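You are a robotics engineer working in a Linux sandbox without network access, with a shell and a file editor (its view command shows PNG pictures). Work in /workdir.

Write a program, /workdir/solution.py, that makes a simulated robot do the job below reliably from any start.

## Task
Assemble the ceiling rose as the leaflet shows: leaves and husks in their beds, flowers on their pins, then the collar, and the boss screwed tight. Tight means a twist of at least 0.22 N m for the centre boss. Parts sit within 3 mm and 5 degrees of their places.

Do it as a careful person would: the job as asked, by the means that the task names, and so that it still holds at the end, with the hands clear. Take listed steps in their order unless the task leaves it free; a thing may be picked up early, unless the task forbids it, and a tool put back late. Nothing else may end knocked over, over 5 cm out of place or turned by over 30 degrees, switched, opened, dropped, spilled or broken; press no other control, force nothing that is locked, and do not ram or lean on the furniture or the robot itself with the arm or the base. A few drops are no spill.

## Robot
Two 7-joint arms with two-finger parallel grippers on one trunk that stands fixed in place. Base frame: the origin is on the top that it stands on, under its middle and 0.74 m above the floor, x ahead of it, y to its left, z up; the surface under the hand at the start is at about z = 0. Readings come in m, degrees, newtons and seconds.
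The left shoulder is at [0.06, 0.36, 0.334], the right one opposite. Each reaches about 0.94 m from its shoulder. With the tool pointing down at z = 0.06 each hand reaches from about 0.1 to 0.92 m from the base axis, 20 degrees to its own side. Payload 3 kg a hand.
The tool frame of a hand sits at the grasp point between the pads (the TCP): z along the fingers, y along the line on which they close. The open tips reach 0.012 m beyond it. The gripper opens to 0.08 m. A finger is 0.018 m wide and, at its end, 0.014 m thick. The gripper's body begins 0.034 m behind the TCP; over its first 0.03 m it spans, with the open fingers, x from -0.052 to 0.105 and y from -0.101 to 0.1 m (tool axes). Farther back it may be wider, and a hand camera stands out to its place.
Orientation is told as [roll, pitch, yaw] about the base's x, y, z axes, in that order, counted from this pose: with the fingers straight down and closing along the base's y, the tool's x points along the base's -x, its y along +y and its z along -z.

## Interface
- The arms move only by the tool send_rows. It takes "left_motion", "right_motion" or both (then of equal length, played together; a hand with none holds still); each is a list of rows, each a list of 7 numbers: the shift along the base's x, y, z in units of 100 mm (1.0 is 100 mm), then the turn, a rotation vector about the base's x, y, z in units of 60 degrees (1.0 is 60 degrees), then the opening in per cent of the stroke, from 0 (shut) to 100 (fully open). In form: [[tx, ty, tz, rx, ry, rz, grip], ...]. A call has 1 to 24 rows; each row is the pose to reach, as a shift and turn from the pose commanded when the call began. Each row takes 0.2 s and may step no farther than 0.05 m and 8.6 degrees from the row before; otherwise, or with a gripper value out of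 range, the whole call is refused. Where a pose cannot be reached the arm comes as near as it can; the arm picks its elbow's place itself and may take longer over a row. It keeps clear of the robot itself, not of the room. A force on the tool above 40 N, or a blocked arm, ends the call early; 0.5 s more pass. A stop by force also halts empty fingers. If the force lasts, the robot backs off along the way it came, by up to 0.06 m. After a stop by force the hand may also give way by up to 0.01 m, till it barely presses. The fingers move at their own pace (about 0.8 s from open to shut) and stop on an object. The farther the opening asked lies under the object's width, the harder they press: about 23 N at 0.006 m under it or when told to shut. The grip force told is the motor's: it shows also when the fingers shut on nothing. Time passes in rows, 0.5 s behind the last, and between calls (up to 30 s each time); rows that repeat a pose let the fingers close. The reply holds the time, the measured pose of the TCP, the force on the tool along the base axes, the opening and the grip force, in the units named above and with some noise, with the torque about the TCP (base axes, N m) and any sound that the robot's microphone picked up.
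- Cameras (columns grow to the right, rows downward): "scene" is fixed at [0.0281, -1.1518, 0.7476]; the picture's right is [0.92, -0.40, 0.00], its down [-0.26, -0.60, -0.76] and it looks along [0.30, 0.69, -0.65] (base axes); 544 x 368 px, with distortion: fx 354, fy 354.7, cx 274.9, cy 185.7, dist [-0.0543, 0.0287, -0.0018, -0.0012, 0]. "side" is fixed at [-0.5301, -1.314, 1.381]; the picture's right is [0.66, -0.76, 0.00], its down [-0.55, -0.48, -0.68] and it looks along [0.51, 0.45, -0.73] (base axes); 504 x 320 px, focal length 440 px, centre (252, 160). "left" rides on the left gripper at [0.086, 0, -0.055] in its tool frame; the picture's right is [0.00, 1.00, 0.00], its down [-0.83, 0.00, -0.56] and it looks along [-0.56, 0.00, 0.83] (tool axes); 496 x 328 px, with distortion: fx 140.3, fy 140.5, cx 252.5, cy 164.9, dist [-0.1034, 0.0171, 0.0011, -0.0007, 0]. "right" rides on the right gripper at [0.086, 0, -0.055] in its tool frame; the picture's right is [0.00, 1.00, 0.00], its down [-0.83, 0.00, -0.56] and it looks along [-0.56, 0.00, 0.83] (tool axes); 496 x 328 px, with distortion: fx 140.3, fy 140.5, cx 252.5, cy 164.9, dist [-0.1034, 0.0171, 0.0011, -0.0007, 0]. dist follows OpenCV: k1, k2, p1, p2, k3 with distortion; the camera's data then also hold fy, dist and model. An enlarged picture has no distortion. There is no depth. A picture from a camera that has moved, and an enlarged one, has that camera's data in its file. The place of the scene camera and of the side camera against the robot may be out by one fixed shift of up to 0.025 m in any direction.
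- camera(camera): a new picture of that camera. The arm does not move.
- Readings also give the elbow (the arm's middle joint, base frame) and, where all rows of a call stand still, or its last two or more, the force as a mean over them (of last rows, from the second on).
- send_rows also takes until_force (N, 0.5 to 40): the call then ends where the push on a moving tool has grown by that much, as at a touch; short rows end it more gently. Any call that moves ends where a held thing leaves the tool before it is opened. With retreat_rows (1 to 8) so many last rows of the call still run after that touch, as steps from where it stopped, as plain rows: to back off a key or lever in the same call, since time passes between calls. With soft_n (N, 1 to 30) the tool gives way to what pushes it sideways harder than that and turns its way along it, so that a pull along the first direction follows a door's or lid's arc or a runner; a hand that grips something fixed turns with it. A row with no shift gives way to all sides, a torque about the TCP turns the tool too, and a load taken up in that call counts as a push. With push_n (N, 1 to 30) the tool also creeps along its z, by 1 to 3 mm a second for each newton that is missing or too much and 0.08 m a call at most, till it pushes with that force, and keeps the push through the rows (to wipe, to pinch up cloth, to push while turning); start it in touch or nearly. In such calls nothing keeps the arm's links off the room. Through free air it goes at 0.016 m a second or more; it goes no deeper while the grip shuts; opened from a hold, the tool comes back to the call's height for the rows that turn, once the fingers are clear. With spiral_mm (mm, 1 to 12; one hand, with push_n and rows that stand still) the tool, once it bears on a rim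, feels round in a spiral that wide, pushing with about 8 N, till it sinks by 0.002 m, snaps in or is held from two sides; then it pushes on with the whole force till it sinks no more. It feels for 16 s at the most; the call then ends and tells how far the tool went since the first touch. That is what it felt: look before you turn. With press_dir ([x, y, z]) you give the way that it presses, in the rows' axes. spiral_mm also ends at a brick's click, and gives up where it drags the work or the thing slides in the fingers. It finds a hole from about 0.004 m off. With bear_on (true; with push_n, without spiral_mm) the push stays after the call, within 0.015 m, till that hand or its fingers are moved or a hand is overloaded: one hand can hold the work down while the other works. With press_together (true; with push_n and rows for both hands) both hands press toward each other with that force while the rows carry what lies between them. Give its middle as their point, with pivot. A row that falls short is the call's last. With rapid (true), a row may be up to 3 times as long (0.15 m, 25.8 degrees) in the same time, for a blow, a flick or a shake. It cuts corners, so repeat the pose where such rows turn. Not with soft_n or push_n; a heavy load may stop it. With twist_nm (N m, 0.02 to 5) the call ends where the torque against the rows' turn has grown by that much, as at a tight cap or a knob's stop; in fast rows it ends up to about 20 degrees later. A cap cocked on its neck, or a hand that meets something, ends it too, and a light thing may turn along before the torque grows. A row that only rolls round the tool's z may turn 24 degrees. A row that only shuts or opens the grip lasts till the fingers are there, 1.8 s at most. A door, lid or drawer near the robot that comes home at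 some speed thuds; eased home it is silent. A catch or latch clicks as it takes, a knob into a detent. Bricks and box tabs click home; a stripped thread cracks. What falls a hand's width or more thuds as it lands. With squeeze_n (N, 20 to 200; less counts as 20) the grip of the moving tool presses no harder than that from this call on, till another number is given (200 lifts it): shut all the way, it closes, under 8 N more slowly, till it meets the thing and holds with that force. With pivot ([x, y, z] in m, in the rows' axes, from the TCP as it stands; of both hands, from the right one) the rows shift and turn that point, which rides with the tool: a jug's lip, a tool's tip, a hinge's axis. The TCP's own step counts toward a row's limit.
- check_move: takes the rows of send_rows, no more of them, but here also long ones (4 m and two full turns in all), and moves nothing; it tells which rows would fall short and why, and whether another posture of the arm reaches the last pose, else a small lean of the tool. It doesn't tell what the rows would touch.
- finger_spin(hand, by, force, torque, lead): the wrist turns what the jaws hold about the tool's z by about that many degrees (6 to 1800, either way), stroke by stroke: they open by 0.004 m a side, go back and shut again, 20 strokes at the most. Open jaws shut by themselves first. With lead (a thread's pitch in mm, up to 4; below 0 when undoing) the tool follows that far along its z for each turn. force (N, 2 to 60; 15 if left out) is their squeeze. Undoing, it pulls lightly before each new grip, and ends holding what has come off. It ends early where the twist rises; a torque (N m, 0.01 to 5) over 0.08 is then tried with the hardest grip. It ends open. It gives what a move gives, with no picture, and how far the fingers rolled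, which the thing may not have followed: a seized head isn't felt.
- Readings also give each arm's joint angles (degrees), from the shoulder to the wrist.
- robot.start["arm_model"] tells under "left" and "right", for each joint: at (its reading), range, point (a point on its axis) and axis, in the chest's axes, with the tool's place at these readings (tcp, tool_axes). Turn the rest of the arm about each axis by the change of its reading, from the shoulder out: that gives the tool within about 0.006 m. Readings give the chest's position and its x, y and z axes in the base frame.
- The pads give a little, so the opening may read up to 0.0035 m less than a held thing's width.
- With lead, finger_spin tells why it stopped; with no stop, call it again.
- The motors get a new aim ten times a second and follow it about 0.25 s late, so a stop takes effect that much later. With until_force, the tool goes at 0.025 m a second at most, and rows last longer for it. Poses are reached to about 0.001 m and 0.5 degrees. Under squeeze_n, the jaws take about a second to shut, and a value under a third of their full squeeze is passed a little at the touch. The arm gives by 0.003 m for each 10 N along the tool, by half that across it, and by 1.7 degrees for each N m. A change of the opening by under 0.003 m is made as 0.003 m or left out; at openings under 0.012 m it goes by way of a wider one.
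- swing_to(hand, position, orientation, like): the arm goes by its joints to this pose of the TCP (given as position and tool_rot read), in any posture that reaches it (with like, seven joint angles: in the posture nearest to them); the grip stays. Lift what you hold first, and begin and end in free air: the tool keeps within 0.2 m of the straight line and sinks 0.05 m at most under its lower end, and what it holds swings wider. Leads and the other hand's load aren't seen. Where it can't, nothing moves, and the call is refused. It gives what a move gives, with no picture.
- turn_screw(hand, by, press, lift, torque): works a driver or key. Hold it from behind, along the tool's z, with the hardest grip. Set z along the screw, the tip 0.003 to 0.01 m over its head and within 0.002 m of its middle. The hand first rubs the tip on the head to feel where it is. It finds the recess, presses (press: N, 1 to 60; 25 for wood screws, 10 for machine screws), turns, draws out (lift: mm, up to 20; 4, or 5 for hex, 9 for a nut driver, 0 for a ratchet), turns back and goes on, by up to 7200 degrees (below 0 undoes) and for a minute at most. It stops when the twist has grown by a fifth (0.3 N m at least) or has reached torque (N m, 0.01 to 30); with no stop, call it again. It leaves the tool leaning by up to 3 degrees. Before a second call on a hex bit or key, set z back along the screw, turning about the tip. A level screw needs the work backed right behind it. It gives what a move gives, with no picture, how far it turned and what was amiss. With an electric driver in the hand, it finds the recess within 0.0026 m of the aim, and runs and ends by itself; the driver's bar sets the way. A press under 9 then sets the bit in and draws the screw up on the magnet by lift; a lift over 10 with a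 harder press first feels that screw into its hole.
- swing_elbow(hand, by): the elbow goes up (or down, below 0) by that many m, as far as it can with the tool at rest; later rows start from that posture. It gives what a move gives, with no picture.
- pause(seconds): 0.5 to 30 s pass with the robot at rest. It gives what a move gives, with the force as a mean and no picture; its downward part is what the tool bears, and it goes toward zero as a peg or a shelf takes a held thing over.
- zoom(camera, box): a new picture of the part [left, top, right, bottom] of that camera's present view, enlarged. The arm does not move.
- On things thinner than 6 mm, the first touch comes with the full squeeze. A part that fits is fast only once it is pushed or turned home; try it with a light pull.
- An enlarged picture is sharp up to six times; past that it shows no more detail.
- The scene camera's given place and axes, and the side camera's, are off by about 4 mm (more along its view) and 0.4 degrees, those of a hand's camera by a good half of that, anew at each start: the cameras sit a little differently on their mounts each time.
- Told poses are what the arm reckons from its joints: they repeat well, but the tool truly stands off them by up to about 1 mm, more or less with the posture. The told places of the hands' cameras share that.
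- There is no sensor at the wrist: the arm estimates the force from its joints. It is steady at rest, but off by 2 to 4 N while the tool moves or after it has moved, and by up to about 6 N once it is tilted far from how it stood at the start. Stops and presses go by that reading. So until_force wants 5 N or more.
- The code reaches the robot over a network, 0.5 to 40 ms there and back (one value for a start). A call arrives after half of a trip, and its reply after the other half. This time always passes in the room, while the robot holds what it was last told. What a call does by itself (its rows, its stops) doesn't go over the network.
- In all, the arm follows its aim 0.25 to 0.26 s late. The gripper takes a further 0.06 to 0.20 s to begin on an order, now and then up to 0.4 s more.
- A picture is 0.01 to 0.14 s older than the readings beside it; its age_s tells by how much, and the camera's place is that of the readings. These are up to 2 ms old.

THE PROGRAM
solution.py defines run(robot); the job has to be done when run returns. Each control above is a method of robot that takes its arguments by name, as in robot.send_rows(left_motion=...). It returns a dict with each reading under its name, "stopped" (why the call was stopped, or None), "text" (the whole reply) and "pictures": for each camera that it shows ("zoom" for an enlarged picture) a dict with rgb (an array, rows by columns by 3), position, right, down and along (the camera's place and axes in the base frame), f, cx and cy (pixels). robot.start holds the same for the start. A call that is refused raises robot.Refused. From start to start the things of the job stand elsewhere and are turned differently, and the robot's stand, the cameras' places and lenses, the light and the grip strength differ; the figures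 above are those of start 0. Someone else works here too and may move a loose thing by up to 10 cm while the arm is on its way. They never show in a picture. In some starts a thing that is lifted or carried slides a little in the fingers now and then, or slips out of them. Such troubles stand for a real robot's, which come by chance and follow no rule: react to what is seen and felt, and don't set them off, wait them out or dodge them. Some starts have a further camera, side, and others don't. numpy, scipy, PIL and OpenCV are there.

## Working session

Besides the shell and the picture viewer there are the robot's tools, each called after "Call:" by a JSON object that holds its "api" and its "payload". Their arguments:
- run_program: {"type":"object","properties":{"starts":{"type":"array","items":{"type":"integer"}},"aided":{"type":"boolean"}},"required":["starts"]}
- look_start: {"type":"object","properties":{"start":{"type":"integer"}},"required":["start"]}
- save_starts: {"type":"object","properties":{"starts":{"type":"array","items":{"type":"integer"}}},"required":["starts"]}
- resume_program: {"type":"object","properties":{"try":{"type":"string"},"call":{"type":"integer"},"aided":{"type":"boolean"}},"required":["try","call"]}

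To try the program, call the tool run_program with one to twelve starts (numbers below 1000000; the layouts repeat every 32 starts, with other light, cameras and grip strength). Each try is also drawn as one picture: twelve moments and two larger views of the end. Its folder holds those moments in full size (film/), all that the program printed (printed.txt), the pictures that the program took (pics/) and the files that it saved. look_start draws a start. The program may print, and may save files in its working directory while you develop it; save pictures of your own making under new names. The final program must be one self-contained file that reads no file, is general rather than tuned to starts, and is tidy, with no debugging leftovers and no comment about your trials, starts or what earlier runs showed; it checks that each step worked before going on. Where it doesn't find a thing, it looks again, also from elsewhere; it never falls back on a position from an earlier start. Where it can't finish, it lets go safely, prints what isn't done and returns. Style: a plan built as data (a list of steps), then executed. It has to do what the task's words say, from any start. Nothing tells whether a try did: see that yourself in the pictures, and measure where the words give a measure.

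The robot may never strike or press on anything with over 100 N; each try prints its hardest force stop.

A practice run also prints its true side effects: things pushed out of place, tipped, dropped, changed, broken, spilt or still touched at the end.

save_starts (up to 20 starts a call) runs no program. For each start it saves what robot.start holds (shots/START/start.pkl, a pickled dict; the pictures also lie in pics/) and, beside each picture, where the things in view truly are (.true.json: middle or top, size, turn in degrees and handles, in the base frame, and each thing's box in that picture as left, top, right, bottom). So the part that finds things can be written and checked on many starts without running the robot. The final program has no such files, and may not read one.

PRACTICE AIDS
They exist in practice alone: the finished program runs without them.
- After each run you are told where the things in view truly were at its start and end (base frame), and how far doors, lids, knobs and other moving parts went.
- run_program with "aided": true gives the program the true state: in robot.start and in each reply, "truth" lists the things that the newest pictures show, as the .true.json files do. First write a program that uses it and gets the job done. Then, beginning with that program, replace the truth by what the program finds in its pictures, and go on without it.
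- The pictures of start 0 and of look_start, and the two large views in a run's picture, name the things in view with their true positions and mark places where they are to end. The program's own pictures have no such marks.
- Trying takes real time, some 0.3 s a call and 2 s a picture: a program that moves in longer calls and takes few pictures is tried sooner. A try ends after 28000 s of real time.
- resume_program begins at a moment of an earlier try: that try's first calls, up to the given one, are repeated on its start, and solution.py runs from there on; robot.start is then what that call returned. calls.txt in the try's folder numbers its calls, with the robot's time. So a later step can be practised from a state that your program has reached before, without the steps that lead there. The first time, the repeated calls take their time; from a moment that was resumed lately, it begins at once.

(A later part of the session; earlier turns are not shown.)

Call:
{"api": "run_program", "payload": {"starts": [10,12,24,32,35,58,100,101,102,103,105,107], "aided": true}}

```text
start 10: the program ran to its end; ended at 1107 s after 605 calls; force stops 0; side effects: none; picture: runs/025_start10/film.png
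truly, at the start (base frame, m): rose backplate middle [0.321, -0.41, 0.041], turned -91.0 degrees; long plaster leaf middle [0.153, -0.17, 0.01], turned -111.0 degrees; small plaster husk middle [0.295, -0.671, 0.011], turned 164.0 degrees; plaster flower middle [0.127, -0.656, 0.008], turned -104.0 degrees; long plaster leaf middle [0.294, -0.182, 0.01], turned -104.0 degrees; small plaster husk middle [0.49, -0.611, 0.011], turned -96.0 degrees; plaster flower middle [0.344, -0.817, 0.008], turned 135.0 degrees; long plaster leaf middle [0.292, -0.003, 0.01], turned -106.0 degrees; small plaster husk middle [0.6, -0.775, 0.011], turned 166.0 degrees; plaster flower middle [0.376, -0.629, 0.008], turned 144.0 degrees; long plaster leaf middle [0.445, -0.2, 0.01], turned 0.0 degrees; small plaster husk middle [0.183, -0.77, 0.011], turned -82.0 degrees; plaster flower middle [0.487, -0.703, 0.008], turned 158.0 degrees; long plaster leaf middle [0.49, -0.136, 0.01], turned -173.0 degrees; small plaster husk middle [0.573, -0.695, 0.011], turned 171.0 degrees; plaster flower middle [0.44, -0.611, 0.008], turned -68.0 degrees
truly, at the end (base frame, m): rose backplate middle [0.321, -0.411, 0.041], turned -91.0 degrees; long plaster leaf middle [0.32, -0.493, 0.032], turned -91.0 degrees; small plaster husk middle [0.282, -0.341, 0.033], turned 120.0 degrees; plaster flower middle [0.258, -0.517, 0.03], turned -91.0 degrees; long plaster leaf middle [0.321, -0.33, 0.032], turned 89.0 degrees; small plaster husk middle [0.361, -0.343, 0.033], turned 60.0 degrees; plaster flower middle [0.444, -0.412, 0.03], turned 149.0 degrees; long plaster leaf middle [0.249, -0.451, 0.032], turned -150.0 degrees; small plaster husk middle [0.4, -0.412, 0.033], turned -1.0 degrees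; plaster flower middle [0.26, -0.304, 0.03], turned 149.0 degrees; long plaster leaf middle [0.392, -0.371, 0.032], turned 29.0 degrees; small plaster husk middle [0.281, -0.479, 0.033], turned -121.0 degrees; plaster flower middle [0.381, -0.517, 0.03], turned 29.0 degrees; long plaster leaf middle [0.25, -0.37, 0.032], turned 150.0 degrees; small plaster husk middle [0.36, -0.48, 0.033], turned -61.0 degrees; plaster flower middle [0.384, -0.305, 0.03], turned -32.0 degrees
The rose is assembled.

start 12: the program ran to its end; ended at 1155 s after 644 calls; force stops 0; side effects: none; picture: runs/025_start12/film.png
truly, at the start (base frame, m): rose backplate middle [0.341, 0.19, 0.041], turned -93.0 degrees; long plaster leaf middle [0.237, 0.401, 0.01], turned 3.0 degrees; small plaster husk middle [0.226, -0.197, 0.011], turned 120.0 degrees; plaster flower middle [0.113, -0.03, 0.008], turned 55.0 degrees; long plaster leaf middle [0.285, 0.497, 0.01], turned 41.0 degrees; small plaster husk middle [0.056, 0.06, 0.011], turned 1.0 degrees; plaster flower middle [0.329, -0.118, 0.008], turned 92.0 degrees; long plaster leaf middle [0.235, 0.606, 0.01], turned -7.0 degrees; small plaster husk middle [0.535, -0.098, 0.011], turned -33.0 degrees; plaster flower middle [0.353, -0.305, 0.008], turned -114.0 degrees; long plaster leaf middle [0.567, 0.471, 0.01], turned 91.0 degrees; small plaster husk middle [0.385, -0.046, 0.011], turned 46.0 degrees; plaster flower middle [0.155, -0.128, 0.008], turned 95.0 degrees; long plaster leaf middle [0.428, 0.47, 0.01], turned -146.0 degrees; small plaster husk middle [0.272, -0.166, 0.011], turned -93.0 degrees; plaster flower middle [0.455, -0.055, 0.008], turned 10.0 degrees
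truly, at the end (base frame, m): rose backplate middle [0.341, 0.19, 0.041], turned -93.0 degrees; long plaster leaf middle [0.346, 0.272, 0.032], turned 86.0 degrees; small plaster husk middle [0.299, 0.124, 0.033], turned -123.0 degrees; plaster flower middle [0.274, 0.087, 0.03], turned -32.0 degrees; long plaster leaf middle [0.268, 0.152, 0.032], turned -153.0 degrees; small plaster husk middle [0.42, 0.185, 0.033], turned -3.0 degrees; plaster flower middle [0.397, 0.08, 0.03], turned -153.0 degrees; long plaster leaf middle [0.273, 0.234, 0.032], turned 146.0 degrees; small plaster husk middle [0.376, 0.12, 0.033], turned -63.0 degrees; plaster flower middle [0.463, 0.183, 0.03], turned 28.0 degrees; long plaster leaf middle [0.336, 0.108, 0.032], turned -93.0 degrees; small plaster husk middle [0.384, 0.256, 0.033], turned 57.0 degrees; plaster flower middle [0.219, 0.197, 0.03], turned 86.0 degrees; long plaster leaf middle [0.414, 0.228, 0.032], turned 27.0 degrees; small plaster husk middle [0.263, 0.195, 0.033], turned 177.0 degrees; plaster flower middle [0.285, 0.3, 0.03], turned 27.0 degrees
The rose is assembled.

start 24: the program ran to its end; ended at 922 s after 585 calls; force stops 0; side effects: none; picture: runs/025_start24/film.png
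truly, at the start (base frame, m): rose backplate middle [0.334, 0.101, 0.041], turned -91.0 degrees; long plaster leaf middle [0.322, 0.314, 0.01], turned 1.0 degrees; small plaster husk middle [0.262, -0.187, 0.011], turned -148.0 degrees; plaster flower middle [0.33, -0.133, 0.008], turned -56.0 degrees; long plaster leaf middle [0.328, 0.379, 0.01], turned -7.0 degrees; small plaster husk middle [0.183, -0.121, 0.011], turned 80.0 degrees; plaster flower middle [0.512, -0.339, 0.008], turned -161.0 degrees; long plaster leaf middle [0.259, 0.441, 0.01], turned 0.0 degrees; small plaster husk middle [0.064, -0.177, 0.011], turned -157.0 degrees; plaster flower middle [0.172, -0.361, 0.008], turned -95.0 degrees; long plaster leaf middle [0.445, 0.3, 0.01], turned 0.0 degrees; small plaster husk middle [0.453, -0.164, 0.011], turned 44.0 degrees; plaster flower middle [0.121, -0.029, 0.008], turned -98.0 degrees; long plaster leaf middle [0.35, 0.537, 0.01], turned 142.0 degrees; small plaster husk middle [0.437, -0.324, 0.011], turned 4.0 degrees; plaster flower middle [0.232, -0.109, 0.008], turned 0.0 degrees
truly, at the end (base frame, m): rose backplate middle [0.334, 0.101, 0.041], turned -91.0 degrees; long plaster leaf middle [0.335, 0.183, 0.032], turned 89.0 degrees; small plaster husk middle [0.255, 0.103, 0.033], turned 179.0 degrees; plaster flower middle [0.27, -0.004, 0.03], turned -151.0 degrees; long plaster leaf middle [0.264, 0.144, 0.032], turned 149.0 degrees; small plaster husk middle [0.296, 0.17, 0.033], turned 119.0 degrees; plaster flower middle [0.393, -0.006, 0.03], turned -91.0 degrees; long plaster leaf middle [0.261, 0.062, 0.032], turned -151.0 degrees; small plaster husk middle [0.413, 0.099, 0.033], turned -1.0 degrees; plaster flower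 middle [0.172, -0.361, 0.008], turned -95.0 degrees; long plaster leaf middle [0.407, 0.141, 0.032], turned 29.0 degrees; small plaster husk middle [0.375, 0.169, 0.033], turned 59.0 degrees; plaster flower middle [0.211, 0.105, 0.03], turned -91.0 degrees; long plaster leaf middle [0.403, 0.058, 0.032], turned -32.0 degrees; small plaster husk middle [0.372, 0.033, 0.033], turned -61.0 degrees; plaster flower middle [0.275, 0.21, 0.03], turned 88.0 degrees
fit flower 6: the left arm does not reach down there
fit flower 6: the left arm does not reach down there
fit flower 6: the left arm does not reach down there
fit flower 6: the left arm does not reach down there
fit flower 6: the left arm does not reach down there
fit flower 6: the left arm does not reach down there
fit flower 6: the left arm does not reach down there
fit flower 6: the left arm does not reach down there
fit flower 6: the left arm does not reach down there
fit flower 6: the left arm does not reach down there
fit flower 6: the left arm does not reach down there
fit flower 6: the left arm does not reach down there
Not done: fit flower 6; check leaves, husks and flowers; fit the collar; set the boss on the stud; screw the boss tight; check that husks and flowers have stayed put; check the whole rose

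start 32: the program ran to its end; ended at 1162 s after 641 calls; force stops 0; side effects: none; picture: runs/025_start32/film.png
truly, at the start (base frame, m): rose backplate middle [0.334, -0.403, 0.041], turned -178.0 degrees; long plaster leaf middle [0.287, -0.2, 0.01], turned -4.0 degrees; small plaster husk middle [0.365, -0.605, 0.011], turned 48.0 degrees; plaster flower middle [0.463, -0.687, 0.008], turned 164.0 degrees; long plaster leaf middle [0.329, -0.1, 0.01], turned 51.0 degrees; small plaster husk middle [0.678, -0.726, 0.011], turned -123.0 degrees; plaster flower middle [0.288, -0.608, 0.008], turned -71.0 degrees; long plaster leaf middle [0.217, -0.032, 0.01], turned 78.0 degrees; small plaster husk middle [0.403, -0.888, 0.011], turned 85.0 degrees; plaster flower middle [0.074, -0.509, 0.008], turned 170.0 degrees; long plaster leaf middle [0.445, -0.205, 0.01], turned 1.0 degrees; small plaster husk middle [0.482, -0.612, 0.011], turned -138.0 degrees; plaster flower middle [0.16, -0.746, 0.008], turned 97.0 degrees; long plaster leaf middle [0.497, -0.111, 0.01], turned 2.0 degrees; small plaster husk middle [0.414, -0.741, 0.011], turned 89.0 degrees; plaster flower middle [0.32, -0.803, 0.008], turned 12.0 degrees
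truly, at the end (base frame, m): rose backplate middle [0.333, -0.403, 0.041], turned -178.0 degrees; long plaster leaf middle [0.373, -0.332, 0.032], turned 62.0 degrees; small plaster husk middle [0.401, -0.361, 0.033], turned 31.0 degrees; plaster flower middle [0.337, -0.525, 0.03], turned -179.0 degrees; long plaster leaf middle [0.29, -0.334, 0.032], turned 122.0 degrees; small plaster husk middle [0.403, -0.441, 0.033], turned -28.0 degrees; plaster flower middle [0.438, -0.338, 0.03], turned 62.0 degrees; long plaster leaf middle [0.377, -0.473, 0.032], turned -58.0 degrees; small plaster husk middle [0.266, -0.445, 0.033], turned -148.0 degrees; plaster flower middle [0.33, -0.28, 0.03], turned -58.0 degrees; long plaster leaf middle [0.416, -0.4, 0.032], turned 2.0 degrees; small plaster husk middle [0.336, -0.481, 0.033], turned -89.0 degrees; plaster flower middle [0.229, -0.467, 0.03], turned 121.0 degrees; long plaster leaf middle [0.294, -0.475, 0.032], turned -118.0 degrees; small plaster husk middle [0.265, -0.365, 0.033], turned 152.0 degrees; plaster flower middle [0.442, -0.461, 0.03], turned -58.0 degrees
The rose is assembled.

start 35: the program ran to its end; ended at 1344 s after 763 calls; force stops 0; side effects: none; picture: runs/025_start35/film.png
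truly, at the start (base frame, m): rose backplate middle [0.331, 0.051, 0.041], turned -177.0 degrees; long plaster leaf middle [0.246, 0.364, 0.01], turned -150.0 degrees; small plaster husk middle [0.195, -0.239, 0.011], turned -164.0 degrees; plaster flower middle [0.365, -0.149, 0.008], turned -172.0 degrees; long plaster leaf middle [0.448, 0.551, 0.01], turned -172.0 degrees; small plaster husk middle [0.667, -0.246, 0.011], turned -146.0 degrees; plaster flower middle [0.087, -0.235, 0.008], turned -78.0 degrees; long plaster leaf middle [0.199, 0.488, 0.01], turned -35.0 degrees; small plaster husk middle [0.175, -0.168, 0.011], turned 64.0 degrees; plaster flower middle [0.296, -0.183, 0.008], turned -177.0 degrees; long plaster leaf middle [0.409, 0.282, 0.01], turned -8.0 degrees; small plaster husk middle [0.584, -0.267, 0.011], turned -120.0 degrees; plaster flower middle [0.572, -0.153, 0.008], turned -110.0 degrees; long plaster leaf middle [0.39, 0.374, 0.01], turned 180.0 degrees; small plaster husk middle [0.49, -0.154, 0.011], turned 107.0 degrees; plaster flower middle [0.174, -0.313, 0.008], turned 71.0 degrees
truly, at the end (base frame, m): rose backplate middle [0.33, 0.051, 0.041], turned -177.0 degrees; long plaster leaf middle [0.374, -0.019, 0.032], turned -57.0 degrees; small plaster husk middle [0.4, 0.016, 0.033], turned -27.0 degrees; plaster flower middle [0.433, 0.117, 0.03], turned -57.0 degrees; long plaster leaf middle [0.293, -0.023, 0.032], turned -117.0 degrees; small plaster husk middle [0.334, -0.029, 0.033], turned -87.0 degrees; plaster flower middle [0.44, -0.006, 0.03], turned -176.0 degrees; long plaster leaf middle [0.247, 0.047, 0.032], turned -177.0 degrees; small plaster husk middle [0.26, 0.086, 0.033], turned 153.0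 degrees; plaster flower middle [0.323, 0.173, 0.03], turned -177.0 degrees; long plaster leaf middle [0.412, 0.056, 0.032], turned 3.0 degrees; small plaster husk middle [0.264, 0.007, 0.033], turned -147.0 degrees; plaster flower middle [0.337, -0.072, 0.03], turned -116.0 degrees; long plaster leaf middle [0.367, 0.123, 0.032], turned 63.0 degrees; small plaster husk middle [0.396, 0.093, 0.033], turned 33.0 degrees; plaster flower middle [0.227, -0.016, 0.03], turned -56.0 degrees
fit leaf 3: the left arm does not reach down there
fit husk 5: a husk has to be taken another way
fit flower 6: the left arm does not reach down there
fit flower 6: the right arm does not reach down there
The rose is assembled.

start 58: the program ran to its end; ended at 1169 s after 656 calls; force stops 0; side effects: none; picture: runs/025_start58/film.png
truly, at the start (base frame, m): rose backplate middle [0.355, -0.065, 0.041], turned -90.0 degrees; long plaster leaf middle [0.416, 0.375, 0.01], turned 75.0 degrees; small plaster husk middle [0.482, -0.259, 0.011], turned -125.0 degrees; plaster flower middle [0.336, -0.348, 0.008], turned 93.0 degrees; long plaster leaf middle [0.317, 0.201, 0.01], turned -27.0 degrees; small plaster husk middle [0.142, -0.474, 0.011], turned 168.0 degrees; plaster flower middle [0.336, -0.281, 0.008], turned -118.0 degrees; long plaster leaf middle [0.228, 0.357, 0.01], turned -91.0 degrees; small plaster husk middle [0.264, -0.398, 0.011], turned 87.0 degrees; plaster flower middle [0.415, -0.532, 0.008], turned 174.0 degrees; long plaster leaf middle [0.446, 0.135, 0.01], turned -175.0 degrees; small plaster husk middle [0.59, -0.322, 0.011], turned -120.0 degrees; plaster flower middle [0.329, -0.485, 0.008], turned 22.0 degrees; long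 plaster leaf middle [0.519, 0.234, 0.01], turned 2.0 degrees; small plaster husk middle [0.255, -0.481, 0.011], turned 33.0 degrees; plaster flower middle [0.459, -0.348, 0.008], turned 22.0 degrees
truly, at the end (base frame, m): rose backplate middle [0.355, -0.065, 0.041], turned -90.0 degrees; long plaster leaf middle [0.285, -0.024, 0.032], turned 150.0 degrees; small plaster husk middle [0.434, -0.066, 0.033], turned 0.0 degrees; plaster flower middle [0.293, 0.041, 0.03], turned -150.0 degrees; long plaster leaf middle [0.425, -0.024, 0.032], turned 30.0 degrees; small plaster husk middle [0.394, -0.133, 0.033], turned -60.0 degrees; plaster flower middle [0.478, -0.066, 0.03], turned 30.0 degrees; long plaster leaf middle [0.356, -0.146, 0.032], turned -90.0 degrees; small plaster husk middle [0.315, 0.003, 0.033], turned 120.0 degrees; plaster flower middle [0.417, -0.171, 0.03], turned 150.0 degrees; long plaster leaf middle [0.426, -0.106, 0.032], turned -29.0 degrees; small plaster husk middle [0.394, 0.002, 0.033], turned 60.0 degrees; plaster flower middle [0.294, -0.171, 0.03], turned 89.0 degrees; long plaster leaf middle [0.354, 0.017, 0.032], turned 90.0 degrees; small plaster husk middle [0.315, -0.133, 0.033], turned -120.0 degrees; plaster flower middle [0.232, -0.065, 0.03], turned 150.0 degrees
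The rose is assembled.

start 100: the program ran to its end; ended at 1386 s after 767 calls; force stops 0; side effects: none; picture: runs/025_start100/film.png
truly, at the start (base frame, m): rose backplate middle [0.345, -0.339, 0.041], turned -88.0 degrees; long plaster leaf middle [0.333, 0.128, 0.01], turned 95.0 degrees; small plaster husk middle [0.173, -0.755, 0.011], turned -98.0 degrees; plaster flower middle [0.137, -0.643, 0.008], turned -12.0 degrees; long plaster leaf middle [0.076, -0.166, 0.01], turned -76.0 degrees; small plaster husk middle [0.371, -0.583, 0.011], turned 105.0 degrees; plaster flower middle [0.273, -0.604, 0.008], turned 132.0 degrees; long plaster leaf middle [0.223, -0.031, 0.01], turned -40.0 degrees; small plaster husk middle [0.373, -0.642, 0.011], turned 60.0 degrees; plaster flower middle [0.251, -0.537, 0.008], turned -172.0 degrees; long plaster leaf middle [0.41, -0.042, 0.01], turned 159.0 degrees; small plaster husk middle [0.531, -0.594, 0.011], turned 166.0 degrees; plaster flower middle [0.439, -0.604, 0.008], turned 89.0 degrees; long plaster leaf middle [0.469, 0.101, 0.01], turned -86.0 degrees; small plaster husk middle [0.493, -0.694, 0.011], turned 85.0 degrees; plaster flower middle [0.405, -0.703, 0.008], turned 139.0 degrees
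truly, at the end (base frame, m): rose backplate middle [0.345, -0.339, 0.041], turned -88.0 degrees; long plaster leaf middle [0.273, -0.301, 0.032], turned 152.0 degrees; small plaster husk middle [0.387, -0.407, 0.033], turned -58.0 degrees; plaster flower middle [0.222, -0.344, 0.03], turned 32.0 degrees; long plaster leaf middle [0.277, -0.383, 0.032], turned -148.0 degrees; small plaster husk middle [0.423, -0.337, 0.033], turned 2.0 degrees; plaster flower middle [0.28, -0.235, 0.03], turned 92.0 degrees; long plaster leaf middle [0.416, -0.296, 0.032], turned 32.0 degrees; small plaster husk middle [0.304, -0.273, 0.033], turned 122.0 degrees; plaster flower middle [0.403, -0.231, 0.03], turned -88.0 degrees; long plaster leaf middle [0.417, -0.378, 0.032], turned -28.0 degrees; small plaster husk middle [0.383, -0.27, 0.033], turned 61.0 degrees; plaster flower middle [0.469, -0.335, 0.03], turned 32.0 degrees; long plaster leaf middle [0.342, -0.257, 0.032], turned 92.0 degrees; small plaster husk middle [0.309, -0.408, 0.033], turned -119.0 degrees; plaster flower middle [0.288, -0.448, 0.03], turned -88.0 degrees
fit husk 5: a husk has slipped out of the fingers
fit flower 4: a flower has escaped the fingers
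fit the collar: a collar has slipped out of the fingers
The rose is assembled.

start 101: the program ran to its end; ended at 1165 s after 644 calls; force stops 0; side effects: none; picture: runs/025_start101/film.png
truly, at the start (base frame, m): rose backplate middle [0.292, 0.137, 0.041], turned -86.0 degrees; long plaster leaf middle [0.269, 0.35, 0.01], turned 10.0 degrees; small plaster husk middle [0.388, -0.213, 0.011], turned -178.0 degrees; plaster flower middle [0.212, -0.166, 0.008], turned 34.0 degrees; long plaster leaf middle [0.265, 0.426, 0.01], turned 1.0 degrees; small plaster husk middle [0.373, -0.08, 0.011], turned -144.0 degrees; plaster flower middle [0.325, -0.14, 0.008], turned -100.0 degrees; long plaster leaf middle [0.255, 0.49, 0.01], turned 0.0 degrees; small plaster husk middle [0.393, -0.151, 0.011], turned 27.0 degrees; plaster flower middle [0.295, -0.077, 0.008], turned 79.0 degrees; long plaster leaf middle [0.098, 0.533, 0.01], turned -3.0 degrees; small plaster husk middle [0.254, -0.225, 0.011], turned -175.0 degrees; plaster flower middle [0.458, -0.163, 0.008], turned -72.0 degrees; long plaster leaf middle [0.461, 0.403, 0.01], turned -3.0 degrees; small plaster husk middle [0.13, -0.145, 0.011], turned 163.0 degrees; plaster flower middle [0.393, -0.269, 0.008], turned -1.0 degrees
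truly, at the end (base frame, m): rose backplate middle [0.292, 0.137, 0.041], turned -86.0 degrees; long plaster leaf middle [0.366, 0.101, 0.032], turned -27.0 degrees; small plaster husk middle [0.335, 0.072, 0.033], turned -56.0 degrees; plaster flower middle [0.224, 0.24, 0.03], turned -26.0 degrees; long plaster leaf middle [0.218, 0.174, 0.032], turned 153.0 degrees; small plaster husk middle [0.371, 0.143, 0.033], turned 4.0 degrees; plaster flower middle [0.347, 0.248, 0.03], turned -26.0 degrees; long plaster leaf middle [0.224, 0.092, 0.032], turned -147.0 degrees; small plaster husk middle [0.212, 0.133, 0.033], turned -176.0 degrees; plaster flower middle [0.415, 0.145, 0.03], turned -87.0 degrees; long plaster leaf middle [0.297, 0.055, 0.032], turned -86.0 degrees; small plaster husk middle [0.257, 0.067, 0.033], turned -116.0 degrees; plaster flower middle [0.169, 0.13, 0.03], turned -86.0 degrees; long plaster leaf middle [0.361, 0.182, 0.032], turned 34.0 degrees; small plaster husk middle [0.248, 0.203, 0.033], turned 123.0 degrees; plaster flower middle [0.238, 0.026, 0.03], turned 154.0 degrees
The rose is assembled.

start 102: the program ran to its end; ended at 1249 s after 700 calls; force stops 0; side effects: none; picture: runs/025_start102/film.png
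truly, at the start (base frame, m): rose backplate middle [0.286, -0.103, 0.041], turned -175.0 degrees; long plaster leaf middle [0.305, 0.1, 0.01], turned 0.0 degrees; small plaster husk middle [0.38, -0.611, 0.011], turned -77.0 degrees; plaster flower middle [0.477, -0.407, 0.008], turned -36.0 degrees; long plaster leaf middle [0.401, 0.334, 0.01], turned -143.0 degrees; small plaster husk middle [0.299, -0.485, 0.011], turned -163.0 degrees; plaster flower middle [0.178, -0.344, 0.008], turned -10.0 degrees; long plaster leaf middle [0.184, 0.25, 0.01], turned 158.0 degrees; small plaster husk middle [0.488, -0.191, 0.011], turned -73.0 degrees; plaster flower middle [0.247, -0.394, 0.008], turned -99.0 degrees; long plaster leaf middle [0.433, 0.102, 0.01], turned -1.0 degrees; small plaster husk middle [0.555, -0.488, 0.011], turned 76.0 degrees; plaster flower middle [0.486, -0.339, 0.008], turned -145.0 degrees; long plaster leaf middle [0.401, 0.208, 0.01], turned 24.0 degrees; small plaster husk middle [0.318, -0.341, 0.011], turned -84.0 degrees; plaster flower middle [0.448, -0.646, 0.008], turned -48.0 degrees
truly, at the end (base frame, m): rose backplate middle [0.285, -0.102, 0.041], turned -175.0 degrees; long plaster leaf middle [0.367, -0.095, 0.032], turned 5.0 degrees; small plaster husk middle [0.356, -0.136, 0.033], turned -25.0 degrees; plaster flower middle [0.184, -0.172, 0.03], turned 125.0 degrees; long plaster leaf middle [0.204, -0.109, 0.032], turned -176.0 degrees; small plaster husk middle [0.215, -0.069, 0.033], turned 155.0 degrees; plaster flower middle [0.396, -0.156, 0.03], turned -55.0 degrees; long plaster leaf middle [0.331, -0.17, 0.032], turned -56.0 degrees; small plaster husk middle [0.351, -0.058, 0.033], turned 34.0 degrees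; plaster flower middle [0.276, 0.019, 0.03], turned -55.0 degrees; long plaster leaf middle [0.321, -0.029, 0.032], turned 65.0 degrees; small plaster husk middle [0.291, -0.18, 0.033], turned -85.0 degrees; plaster flower middle [0.387, -0.032, 0.03], turned 125.0 degrees; long plaster leaf middle [0.239, -0.036, 0.032], turned 125.0 degrees; small plaster husk middle [0.28, -0.025, 0.033], turned 94.0 degrees; plaster flower middle [0.296, -0.225, 0.03], turned 5.0 degrees
fit leaf 5: a leaf has slipped out of the fingers
fit leaf 6: a leaf has slipped out of the fingers
fit leaf 6: the right arm does not reach down there
fit flower 5: the left arm does not reach down there
The rose is assembled.

start 103: the program ran to its end; ended at 1167 s after 633 calls; force stops 1, the hardest at 40 N; side effects: none; picture: runs/025_start103/film.png
truly, at the start (base frame, m): rose backplate middle [0.332, -0.335, 0.041], turned -90.0 degrees; long plaster leaf middle [0.305, -0.127, 0.01], turned 171.0 degrees; small plaster husk middle [0.309, -0.867, 0.011], turned 18.0 degrees; plaster flower middle [0.277, -0.775, 0.008], turned 84.0 degrees; long plaster leaf middle [0.21, -0.054, 0.01], turned -3.0 degrees; small plaster husk middle [0.343, -0.792, 0.011], turned -178.0 degrees; plaster flower middle [0.441, -0.725, 0.008], turned 40.0 degrees; long plaster leaf middle [0.446, 0.12, 0.01], turned -108.0 degrees; small plaster husk middle [0.674, -0.616, 0.011], turned 28.0 degrees; plaster flower middle [0.245, -0.554, 0.008], turned -133.0 degrees; long plaster leaf middle [0.408, -0.028, 0.01], turned 31.0 degrees; small plaster husk middle [0.449, -0.529, 0.011], turned 108.0 degrees; plaster flower middle [0.436, -0.601, 0.008], turned 66.0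 degrees; long plaster leaf middle [0.237, 0.086, 0.01], turned -153.0 degrees; small plaster husk middle [0.598, -0.699, 0.011], turned -16.0 degrees; plaster flower middle [0.268, -0.636, 0.008], turned -99.0 degrees
truly, at the end (base frame, m): rose backplate middle [0.332, -0.336, 0.041], turned -90.0 degrees; long plaster leaf middle [0.403, -0.296, 0.032], turned 30.0 degrees; small plaster husk middle [0.293, -0.403, 0.033], turned -120.0 degrees; plaster flower middle [0.456, -0.336, 0.03], turned -90.0 degrees; long plaster leaf middle [0.332, -0.255, 0.032], turned 90.0 degrees; small plaster husk middle [0.292, -0.268, 0.033], turned 120.0 degrees; plaster flower middle [0.394, -0.443, 0.03], turned 90.0 degrees; long plaster leaf middle [0.404, -0.376, 0.032], turned -30.0 degrees; small plaster husk middle [0.411, -0.336, 0.033], turned 0.0 degrees; plaster flower middle [0.393, -0.23, 0.03], turned -90.0 degrees; long plaster leaf middle [0.262, -0.295, 0.032], turned 151.0 degrees; small plaster husk middle [0.372, -0.267, 0.033], turned 60.0 degrees; plaster flower middle [0.209, -0.336, 0.03], turned -150.0 degrees; long plaster leaf middle [0.262, -0.377, 0.032], turned -150.0 degrees; small plaster husk middle [0.372, -0.404, 0.033], turned -59.0 degrees; plaster flower middle [0.271, -0.229, 0.03], turned 90.0 degrees
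The rose is assembled.

start 105: the program ran to its end; ended at 1103 s after 620 calls; force stops 0; side effects: none; picture: runs/025_start105/film.png
truly, at the start (base frame, m): rose backplate middle [0.343, 0.096, 0.041], turned -91.0 degrees; long plaster leaf middle [0.252, 0.302, 0.01], turned 166.0 degrees; small plaster husk middle [0.516, -0.234, 0.011], turned 2.0 degrees; plaster flower middle [0.398, -0.127, 0.008], turned -157.0 degrees; long plaster leaf middle [0.31, 0.411, 0.01], turned -126.0 degrees; small plaster husk middle [0.448, -0.348, 0.011], turned -83.0 degrees; plaster flower middle [0.371, -0.207, 0.008], turned -14.0 degrees; long plaster leaf middle [0.259, 0.534, 0.01], turned -32.0 degrees; small plaster husk middle [0.311, -0.269, 0.011], turned 70.0 degrees; plaster flower middle [0.329, -0.331, 0.008], turned -146.0 degrees; long plaster leaf middle [0.456, 0.292, 0.01], turned 3.0 degrees; small plaster husk middle [0.468, -0.103, 0.011], turned -37.0 degrees; plaster flower middle [0.125, -0.221, 0.008], turned 74.0 degrees; long plaster leaf middle [0.427, 0.372, 0.01], turned -4.0 degrees; small plaster husk middle [0.342, -0.145, 0.011], turned -89.0 degrees; plaster flower middle [0.645, -0.19, 0.008], turned 21.0 degrees
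truly, at the end (base frame, m): rose backplate middle [0.343, 0.096, 0.041], turned -91.0 degrees; long plaster leaf middle [0.415, 0.137, 0.032], turned 29.0 degrees; small plaster husk middle [0.304, 0.029, 0.033], turned -121.0 degrees; plaster flower middle [0.466, 0.095, 0.03], turned -90.0 degrees; long plaster leaf middle [0.274, 0.138, 0.032], turned 149.0 degrees; small plaster husk middle [0.381, 0.028, 0.033], turned -60.0 degrees; plaster flower middle [0.406, 0.202, 0.03], turned 150.0 degrees; long plaster leaf middle [0.342, 0.013, 0.032], turned -90.0 degrees; small plaster husk middle [0.265, 0.097, 0.033], turned 179.0 degrees; plaster flower middle [0.28, -0.01, 0.03], turned -91.0 degrees; long plaster leaf middle [0.415, 0.055, 0.032], turned -31.0 degrees; small plaster husk middle [0.422, 0.096, 0.033], turned -1.0 degrees; plaster flower middle [0.22, 0.098, 0.03], turned -34.0 degrees; long plaster leaf middle [0.345, 0.177, 0.032], turned 90.0 degrees; small plaster husk middle [0.305, 0.165, 0.033], turned 119.0 degrees; plaster flower middle [0.404, -0.011, 0.03], turned 90.0 degrees
fit flower 6: a flower has to be taken another way
The rose is assembled.

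start 107: the program ran to its end; ended at 1146 s after 613 calls; force stops 0; side effects: none; picture: runs/025_start107/film.png
truly, at the start (base frame, m): rose backplate middle [0.324, -0.421, 0.041], turned -82.0 degrees; long plaster leaf middle [0.33, -0.199, 0.01], turned -8.0 degrees; small plaster husk middle [0.582, -0.715, 0.011], turned 155.0 degrees; plaster flower middle [0.376, -0.71, 0.008], turned -127.0 degrees; long plaster leaf middle [0.265, 0.017, 0.01], turned -97.0 degrees; small plaster husk middle [0.521, -0.797, 0.011], turned -92.0 degrees; plaster flower middle [0.212, -0.893, 0.008], turned -44.0 degrees; long plaster leaf middle [0.387, -0.093, 0.01], turned -18.0 degrees; small plaster husk middle [0.337, -0.945, 0.011], turned -48.0 degrees; plaster flower middle [0.591, -0.656, 0.008], turned 69.0 degrees; long plaster leaf middle [0.555, -0.088, 0.01], turned 169.0 degrees; small plaster husk middle [0.395, -0.648, 0.011], turned 145.0 degrees; plaster flower middle [0.132, -0.65, 0.008], turned -21.0 degrees; long plaster leaf middle [0.366, 0.042, 0.01], turned -135.0 degrees; small plaster husk middle [0.481, -0.659, 0.011], turned 81.0 degrees; plaster flower middle [0.43, -0.916, 0.008], turned 18.0 degrees
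truly, at the end (base frame, m): rose backplate middle [0.324, -0.42, 0.041], turned -82.0 degrees; long plaster leaf middle [0.4, -0.451, 0.032], turned -22.0 degrees; small plaster husk middle [0.245, -0.431, 0.033], turned -172.0 degrees; plaster flower middle [0.37, -0.306, 0.03], turned -143.0 degrees; long plaster leaf middle [0.247, -0.39, 0.032], turned 157.0 degrees; small plaster husk middle [0.293, -0.494, 0.033], turned -112.0 degrees; plaster flower middle [0.277, -0.535, 0.03], turned 38.0 degrees; long plaster leaf middle [0.389, -0.37, 0.032], turned 38.0 degrees; small plaster husk middle [0.372, -0.482, 0.033], turned -52.0 degrees; plaster flower middle [0.446, -0.403, 0.03], turned 37.0 degrees; long plaster leaf middle [0.335, -0.502, 0.032], turned -83.0 degrees; small plaster husk middle [0.401, -0.41, 0.033], turned 7.0 degrees; plaster flower middle [0.248, -0.323, 0.03], turned -22.0 degrees; long plaster leaf middle [0.258, -0.47, 0.032], turned -142.0 degrees; small plaster husk middle [0.354, -0.347, 0.033], turned 68.0 degrees; plaster flower middle [0.399, -0.518, 0.03], turned -82.0 degrees
The rose is assembled.
```

```bash
cd /workdir/runs; grep -n "SHORT\|== flower\|REFUSED" 025_start24/trace.txt | tail -32 | cut -c1-520
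```

```text
128:538s #354 REFUSED swing_to it found no way there; nothing moved [ 10. -55.   0. 100.   0. 110. -45.]
146:614s #401 == flower right [ 443.6 -101.8] -> [396.6 206.4  21.5] pitch 0   cost 5.8
147:614s #402 REFUSED swing_to it found no way there; nothing moved [ 10. -55.   0. 100.   0. 110. -45.]
157:652s #427 == flower right [ 230.6 -109.5] -> [274.8 210.3  21.5] pitch 10   cost 6.0
167:688s #450 == flower left [121.3 -28.7] -> [211.1 104.4  21.5] pitch -20   cost 13.3
177:728s #474 == flower left [ 328.7 -132.4] -> [268.2  -2.9  21.5] pitch 0   cost 5.6
188:765s #497 == flower right [ 511.1 -338.4] -> [392.5  -6.9  21.5] pitch 0   cost 4.3
189:765s #498 REFUSED swing_to it found no way there; nothing moved [ 10. -55.   0. 100.   0. 110. -45.]
200:802s #523 == flower left [ 171.3 -359.7] -> [440.  -97.5   0. ] pitch -30   cost 19.8
202:814s #529 SHORT left hand would fall short: row 4, 5, 6, 7 (row 4: the arm would meet the robot's body; short by 0.017 m and 0.0 degrees; no clear posture reaches the last pose from here; it does with the tool turned by [-16.0, 23.0, 11.0] degrees about the base axes) {'left': ([61.3, 58.1, 18.4, 62.0, 12.6, 73.4, -117.0], [203.0, -363.0, 127.0])}
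204:814s #529 == flower left [ 169.6 -361.3] -> [440.  -97.5   0. ] pitch -30  ROUGH cost 22.0
206:823s #534 SHORT left hand would fall short: row 3, 4, 5, 6, 7, 8 (row 3: the arm would meet the robot's body; short by 0.004 m and 0.0 degrees; no clear posture reaches the last pose from here; it does with the tool turned by [-13.0, 27.0, 0.0] degrees about the base axes) {'left': ([60.2, 49.0, 17.5, 81.3, 21.4, 50.5, -98.5], [205.0, -365.0, 123.0])}
208:823s #534 == flower left [ 169.6 -362.1] -> [440.  -97.5   0. ] pitch -30  ROUGH cost 26.8
210:833s #539 SHORT left hand would fall short: row 4, 5, 6, 7, 8 (row 4: the arm would meet the robot's body; short by 0.02 m and 0.0 degrees; no clear posture reaches the last pose from here; it does with the tool turned by [-23.0, 11.0, 15.0] degrees about the base axes) {'left': ([64.7, 66.4, 17.4, 45.4, 6.5, 89.4, -131.5], [204.0, -352.0, 123.0])}
212:833s #539 == flower left [ 169.5 -360.6] -> [440.  -97.5   0. ] pitch -30   cost 36.6
214:842s #544 SHORT left hand would fall short: row 4, 5, 6, 7, 8 (row 4: the arm would meet the robot's body; short by 0.008 m and 0.0 degrees; no clear posture reaches the last pose from here; it does with the tool turned by [-8.0, 11.0, 5.0] degrees about the base axes) {'left': ([62.0, 58.9, 17.7, 59.9, 12.7, 75.2, -117.5], [203.0, -364.0, 129.0])}
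216:842s #544 == flower left [ 169.3 -361.3] -> [440.  -97.5   0. ] pitch -30  ROUGH cost 35.3
218:852s #549 SHORT left hand would fall short: row 3, 4, 5, 6, 7 (row 3: the arm would meet the robot's body; short by 0.005 m and 0.0 degrees; no clear posture reaches the last pose from here; it does with the tool turned by [-12.0, 27.0, 0.0] degrees about the base axes) {'left': ([58.8, 47.5, 19.0, 84.2, 21.6, 48.8, -98.2], [203.0, -359.0, 126.0])}
220:852s #549 == flower left [ 169.4 -361.7] -> [440.  -97.5   0. ] pitch -30  ROUGH cost 42.2
222:862s #554 SHORT left hand would fall short: row 4, 5, 6, 7, 8 (row 4: the arm would meet the robot's body; short by 0.024 m and 0.0 degrees; no clear posture reaches the last pose from here) {'left': ([66.1, 65.8, 15.0, 45.6, 8.5, 89.7, -132.5], [200.0, -352.0, 126.0])}
224:862s #554 == flower left [ 169.1 -360.4] -> [440.  -97.5   0. ] pitch -30  ROUGH cost 42.6
226:871s #559 SHORT left hand would fall short: row 4, 5, 6, 7 (row 4: the arm would meet the robot's body; short by 0.019 m and 0.0 degrees; no clear posture reaches the last pose from here; it does with the tool turned by [-8.0, 11.0, 5.0] degrees about the base axes) {'left': ([60.7, 54.7, 17.5, 68.4, 13.8, 71.5, -119.5], [202.0, -346.0, 123.0])}
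228:871s #559 == flower left [ 169.2 -361.2] -> [440.  -97.5   0. ] pitch -30  ROUGH cost 47.7
230:880s #564 SHORT left hand would fall short: row 4, 5, 6, 7 (row 4: the arm would meet the robot's body; short by 0.019 m and 0.0 degrees; no clear posture reaches the last pose from here; it does with the tool turned by [-16.0, 23.0, 11.0] degrees about the base axes) {'left': ([63.5, 62.7, 17.4, 53.8, 12.5, 76.9, -116.5], [199.0, -376.0, 123.0])}
232:880s #564 == flower left [ 169.4 -361.3] -> [440.  -97.5   0. ] pitch -30  ROUGH cost 50.8
234:889s #569 SHORT left hand would fall short: row 3, 4, 5, 6, 7, 8 (row 3: the arm would meet the robot's body; short by 0.007 m and 0.0 degrees; no clear posture reaches the last pose from here; it does with the tool turned by [-12.0, 27.0, 0.0] degrees about the base axes) {'left': ([60.6, 48.2, 16.9, 82.7, 22.8, 48.9, -98.3], [205.0, -364.0, 122.0])}
236:889s #569 == flower left [ 169.2 -362.2] -> [440.  -97.5   0. ] pitch -30  ROUGH cost 54.7
238:899s #574 SHORT left hand would fall short: row 4, 5, 6, 7 (row 4: the arm would meet the robot's body; short by 0.019 m and 0.0 degrees; no clear posture reaches the last pose from here) {'left': ([63.4, 65.4, 19.1, 49.5, 10.8, 78.6, -115.3], [199.0, -383.0, 123.0])}
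240:899s #574 == flower left [ 169.5 -361. ] -> [440.  -97.5   0. ] pitch -30  ROUGH cost 59.8
242:908s #579 SHORT left hand would fall short: row 4, 5, 6, 7 (row 4: the arm would meet the robot's body; short by 0.02 m and 0.0 degrees; no clear posture reaches the last pose from here; it does with the tool turned by [-20.0, 20.0, 11.0] degrees about the base axes) {'left': ([58.9, 52.3, 19.6, 74.3, 15.4, 63.1, -110.6], [200.0, -353.0, 123.0])}
244:908s #579 == flower left [ 169.3 -361.5] -> [440.  -97.5   0. ] pitch -30  ROUGH cost 63.1
246:918s #584 SHORT left hand would fall short: row 4, 5, 6, 7 (row 4: the arm would meet the robot's body; short by 0.017 m and 0.0 degrees; no clear posture reaches the last pose from here; it does with the tool turned by [-23.0, 11.0, 15.0] degrees about the base axes) {'left': ([64.3, 66.0, 18.2, 46.2, 5.8, 89.1, -131.7], [204.0, -351.0, 124.0])}
```

```bash
cd /workdir/runs; grep -n -i "force\|blocked" 025_start103/trace.txt | cut -c1-300; tail -22 025_start103/trace.txt | cut -c1-260
```

```text
52:308s #195 send_rows stopped in row 12 (right hand): the force on the tool changed by as much as was asked; the comm []
63:344s #219 send_rows stopped in row 12 (right hand): the force on the tool changed by as much as was asked; the comm []
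84:411s #265 send_rows stopped in row 12 (right hand): the force on the tool changed by as much as was asked; the comm []
169:755s #473 send_rows stopped in row 12 (right hand): the force on the tool changed by as much as was asked; the comm []
190:823s #519 send_rows stopped in row 11 (right hand): the force on the tool changed by as much as was asked; the comm []
227:884s #559 send_rows stopped in row 1 (right hand): the force on the tool passed its limit at 40 N (the readings are []
241:932s #593 send_rows stopped in row 10 (right hand): the force on the tool changed by as much as was asked; the comm []
1162s #630  SEATED leaf p132 [-1.6  0.9 -0.  -0.   0.   0.1] 
1162s #630  SEATED leaf p132 [-1.5 -0.2 -0.  -0.   0.   0.9] 
1162s #630  SEATED leaf p132 [-1.6  0.4  0.  -0.  -0.   0.2] 
1162s #630  SEATED leaf p132 [ 0.2 -0.5 -0.   0.   0.   0.5] 
1162s #630  SEATED leaf p132 [-1.1  1.   0.   0.  -0.   0.1] 
1162s #630  SEATED husk p132 [-1.   0.3  0.  -0.  -0.  -0.2] 
1162s #630  SEATED husk p132 [-0.8  0.6  0.  -0.  -0.  -0. ] 
1162s #630  SEATED husk p132 [-0.8  0.3 -0.  -0.  -0.   0.4] 
1162s #630  SEATED husk p132 [-1.2 -0.1  0.   0.  -0.   0.7] 
1162s #630  SEATED husk p132 [-0.4  0.3  0.   0.  -0.   0.8] 
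1162s #630  SEATED husk p132 [-0.8  0.2 -0.   0.   0.   0.2] 
1162s #630  SEATED flower p132 [-1.3 -0.4  0.   0.   0.   1.9] 
1162s #630  SEATED flower p132 [ 0.  -0.2 -0.  -0.   0.  -2.8] 
1162s #630  SEATED flower p132 [ 0.  -0.4 -0.  -0.   0.   0.5] 
1162s #630  SEATED flower p132 [ 0.6 -0.4 -0.  -0.   0.   1.3] 
1162s #630  SEATED flower p132 [ 0.   0.2  0.  -0.   0.   0.6] 
1162s #630  SEATED flower p132 [-0.4  0.  -0.   0.   0.   0.5] 
1162s #630  SEATED collar p132 [-0.6 -0.6  0.   0.  -0.   0.3] 
1162s #630  SEATED boss p132 [0.6 0.2 0.  0.  0.  9.1] 
1162s #631 REFUSED swing_to it found no way there; nothing moved [ 10. -55.   0. 100.   0. 110. -45.]
1167s #633 PRINT The rose is assembled.
1167s #633 cpu 94
```

```bash
cd /workdir/runs; sed -n 214,262p 025_start103/trace.txt | cut -c1-260; sed -n 555,562p 025_start103/calls.txt | cut -c1-400
```

```text
869s #550  SEATED husk p118 [-1.1  0.3  0.  -0.  -0.   0.9] 
869s #550  SEATED husk p118 [-0.8  0.1  0.   0.  -0.   0.4] 
869s #550  SEATED husk p118 [-0.   0.5  0.   0.  -0.   0.7] 
869s #550  SEATED husk p118 [-0.5 -0.3  0.   0.  -0.  -0.3] 
869s #550  SEATED flower p118 [-1.3 -0.4  0.  -0.   0.  -0.9] 
869s #550  SEATED flower p118 [-0.1 -0.2 -0.  -0.   0.  -1.3] 
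869s #550  SEATED flower p118 [-0.  -0.6 -0.  -0.  -0.   0.6] 
869s #550  SEATED flower p118 [ 0.3 -0.6 -0.   0.   0.  -0.3] 
869s #550  SEATED flower p118 [ 0.1 -0.4  0.   0.   0.  -2. ] 
869s #550  SEATED flower p118 [-0.3 -0.6 -0.   0.   0.   0.2] 
869s #550 == collar right [ 133.7 -567.9] -> [ 331.2 -335.3   41.5] pitch 30   cost 6.7
874s #553  part p119 [ 2.  -1.   0.4]
884s #558  lower True [ 0.1  0.4 -0.1] F [ 1.7 -1.1 -0.1]
884s #559 send_rows stopped in row 1 (right hand): the force on the tool passed its limit at 40 N (the readings are []
885s #559  shut 36.7 41.5
892s #563  plate p120 [-1.4  0.5 -0.  -0. ]
892s #564  load p121 True [ 0.6  0.5  1.7  3.2  0.7 -5.5] gap 36.7
900s #568  lower True [1.1 0.4 0.6] F [1.9 5.7 0.2]
900s #569  load p122 True [-0.2 -0.3 -0.2  0.1 -0.1 -0.3] gap 36.7
905s #573  plate p123 [ 1.5 -0.1 -0.   0. ]
905s #573  SEATED collar p123 [-0.2 -0.7  0.  -0.   0.   0.1] 
905s #573 == boss right [ 516.6 -586.6] -> [ 331.2 -335.    76.5] pitch 20   cost 5.7
910s #577  part p124 [-0.   0.9  3.1]
918s #582  lower True [ 0.5 -0.1  0.3] F [ 0.1 -0.4 -0.2]
920s #583  shut 35.3 42.0
928s #588  plate p125 [ 0.1 -0.5 -0.  -0. ]
928s #589  load p126 True [ 1.3  0.3  1.2  2.5 -0.6 -6.7] gap 35.3
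932s #593 send_rows stopped in row 10 (right hand): the force on the tool changed by as much as was asked; the comm []
935s #593  lower False [-0.3  0.4  0.7] F [-0.1 -0.2  1.4]
935s #594  load p127 True [-1.3  0.3 -0.   1.8 -0.2 -4.2] gap 35.3
940s #598  plate p128 [-0.6 -0.4 -0.  -0. ]
940s #598  SEATED boss p128 [0.9 0.  0.  0.  0.  9.8] 
940s #599 REFUSED swing_to it found no way there; nothing moved [ 10. -55.   0. 100.   0. 110. -45.]
949s #604  plate p129 [-0.1 -1.3  0.  -0. ]
958s #610  lower True [ 0.1 -0.1 -0.7] F [-2.   1.4  1.3]
958s #611 finger_spin None ['fingers rolled: 540.0', 'strokes: 5']
1002s #613 finger_spin None ['fingers rolled: 540.0', 'strokes: 5']
1046s #615 finger_spin None ['fingers rolled: 540.0', 'strokes: 5']
1089s #617 finger_spin None ['fingers rolled: 540.0', 'strokes: 5']
1133s #619 finger_spin the twist at the wrist rose to the torque asked for ['fingers rolled: 11.0', 'strokes: 2', 'stopped: the twist at the wrist rose to the torque asked for']
1152s #623  plate p130 [0. 0. 0. 0.]
1160s #628  plate p131 [ 0.4  1.  -0.  -0. ]
1160s #628  SEATED husk p131 [-0.8  0.3  0.  -0.  -0.  -0.5] 
1160s #628  SEATED husk p131 [-0.5  0.5  0.  -0.  -0.   0.7] 
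1160s #628  SEATED husk p131 [-0.6  0.2 -0.  -0.   0.   1.5] 
1160s #628  SEATED husk p131 [-1.2 -0.1  0.   0.  -0.  -0.7] 
1160s #628  SEATED husk p131 [-0.3  0.3  0.   0.  -0.  -0.1] 
1160s #628  SEATED husk p131 [-0.8  0.2  0.   0.  -0.   0.5] 
1160s #628  SEATED flower p131 [-1.6 -0.4  0.   0.   0.   2. ] 
555 879.0 s send_rows
556 883.9 s send_rows
557 885.1 s send_rows
558 888.0 s send_rows
559 890.6 s swing_to
560 891.5 s send_rows
561 891.5 s zoom
562 891.6 s zoom
```

```bash
cd /workdir/runs; grep -h "SHORT" 025_start35/trace.txt 025_start102/trace.txt | cut -c1-480; grep -c SHORT 025_*/trace.txt; cat ../dev/show.py; cat ../dev/body.py | head -50
```

```text
236s #144 SHORT left hand would fall short: row 5, 6, 7, 8 (row 5: the arm would meet the robot's body; short by 0.02 m and 0.0 degrees; another posture of the arm reaches the last pose) {'left': ([-124.4, 50.3, 96.8, 166.7, -43.0, 67.8, 53.4], [279.0, 371.0, 127.0])}
918s #606 SHORT left hand would fall short: row 4, 5, 6, 7, 8 (row 4: the arm would meet the robot's body; short by 0.007 m and 0.0 degrees; no clear posture reaches the last pose from here; it does with the tool turned by [-10.0, -9.0, 8.0] degrees about the base axes) {'left': ([66.3, 21.4, 17.5, 127.8, 52.4, 23.7, -105.2], [109.0, -215.0, 127.0])}
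930s #612 SHORT right hand would fall short: row 5, 6, 7, 8 (row 5: the arm would meet the robot's body; short by 0.017 m and 0.0 degrees; another posture of the arm reaches the last pose) {'right': ([49.8, -1.8, 7.0, 162.1, 12.5, 71.4, 4.7], [126.0, -194.0, 123.0])}
410s #260 SHORT right hand would fall short: row 5, 6, 7 (row 5: the arm would meet the robot's body; short by 0.014 m and 0.0 degrees; no clear posture reaches the last pose from here; it does with the tool turned by [14.0, -5.0, -3.0] degrees about the base axes) {'right': ([26.8, 45.8, 54.6, 109.8, -37.2, 45.9, -61.6], [178.0, 253.0, 125.0])}
860s #568 SHORT left hand would fall short: row 5, 6, 7 (row 5: the arm would meet the robot's body; short by 0.02 m and 0.0 degrees; no clear posture reaches the last pose from here; it does with the tool turned by [-12.0, 7.0, 5.0] degrees about the base axes) {'left': ([56.7, 45.1, 19.4, 88.3, 21.9, 49.9, -104.3], [209.0, -335.0, 124.0])}
025_start10/trace.txt:0
025_start100/trace.txt:0
025_start101/trace.txt:0
025_start102/trace.txt:2
025_start103/trace.txt:0
025_start105/trace.txt:0
025_start107/trace.txt:0
025_start12/trace.txt:0
025_start24/trace.txt:12
025_start32/trace.txt:0
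025_start35/trace.txt:3
025_start58/trace.txt:0
# show.py RUN idx... : recorded pictures with the state after each drawn in
from dv import *
ims=[];lab=[]
for a in sys.argv[1:]:
    if '_' in a: run=a;L=load(a);continue
    i=int(a);e=L[i];v=rv(e);n=L[min(i+1,len(L)-1)]
    if e['tag'].startswith('note_load'):
        ld=Part(KIND[e['load'][0]],e['load'][1]);p=find_in_hand(v,e['tool'],ld,e['gap'])
        overlay(v,partial(part_edges,ld.kind),e['tool']@(ld.pose if p is None else p))
    elif e['tag'].startswith('seat'):
        overlay(v,partial(plate_edges,scene_of(e).fittings()),n['plate'])
    ims.append(v.rgb);lab.append(f"{run}:{i} {e['tag']} #{e['n']}")
mont(ims,3,'a',lab)
from lg import *
# link, from, to, radius, n
CAPS=[(0,(0,0,-.19),(0,-.015,-.09),.058,3),(0,(0,-.03,-.04),(0,-.07,0),.06,2),
(1,(0,.02,0),(0,.07,0),.06,2),(1,(0,.04,.06),(0,0,.14),.06,2),(1,(0,0,.19),(0,0,.24),.057,2),
(2,(-.05,.025,-.04),(0,.055,0),.057,2),(3,(0,0,0),(0,-.055,0),.056,2),(3,(-.05,-.025,.04),(-.0825,0,.1),.057,2),
(4,(0,0,-.235),(0,.01,-.2),.056,2),(4,(0,.06,-.15),(0,.085,-.06),.036,3),(4,(0,.075,0),(0,.03,0),.053,2),
(5,(0,-.01,0),(-.045,0,0),.047,2),(5,(-.088,0,-.035),(-.088,0,.03),.049,3),(6,(0,0,-.135),(0,.05,-.13),.045,2),
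(6,(0,-.078,-.058),(0,.078,-.058),.026,7),(6,(0,-.075,-.085),(0,.075,-.085),.031,6),(6,(.087,0,-.056),(.06,0,-.07),.02,2),(6,(-.036,0,-.066),(-.036,0,-.09),.022,2)]
def spheres(h,q):
    Rs,Ps=fk(h,q);out=[]
    m=np.array([1,SG[h][0],1])
    for l,a,b,r,n in CAPS:
        for c in np.linspace(a,b,n): out.append((Ps[l]+Rs[l]@(c*m),r))
    return out
if __name__=='__main__':
    ims=[]
    for s,c in ((2,'scene'),(12,'scene'),(19,'side'),(9,'side')):
        d=pickle.load(open(f'../shots/{s}/start.pkl','rb'));pic=d['pictures'][c];im=cv2.resize((255*(pic['rgb']/255.)**.6).astype(np.uint8),None,fx=1.5,fy=1.5)
        for h in SH:
            for p,r in spheres(h,d[h+'_joint angles']):
                uv=project(pic,p)*1.5;z=(p-pic['position'])@pic['along'];cv2.circle(im,(int(uv[0]),int(uv[1])),int(1.5*pic['f']*r/z),(0,255,0),1)
        for z in np.arange(0,1.2,.1):
            uv=project(pic,[0,0,z])*1.5
            if abs(uv).max()<3000: cv2.circle(im,(int(uv[0]),int(uv[1])),2,(255,0,0),-1)
        ims.append(im)
    mont(ims,2,'a')
```

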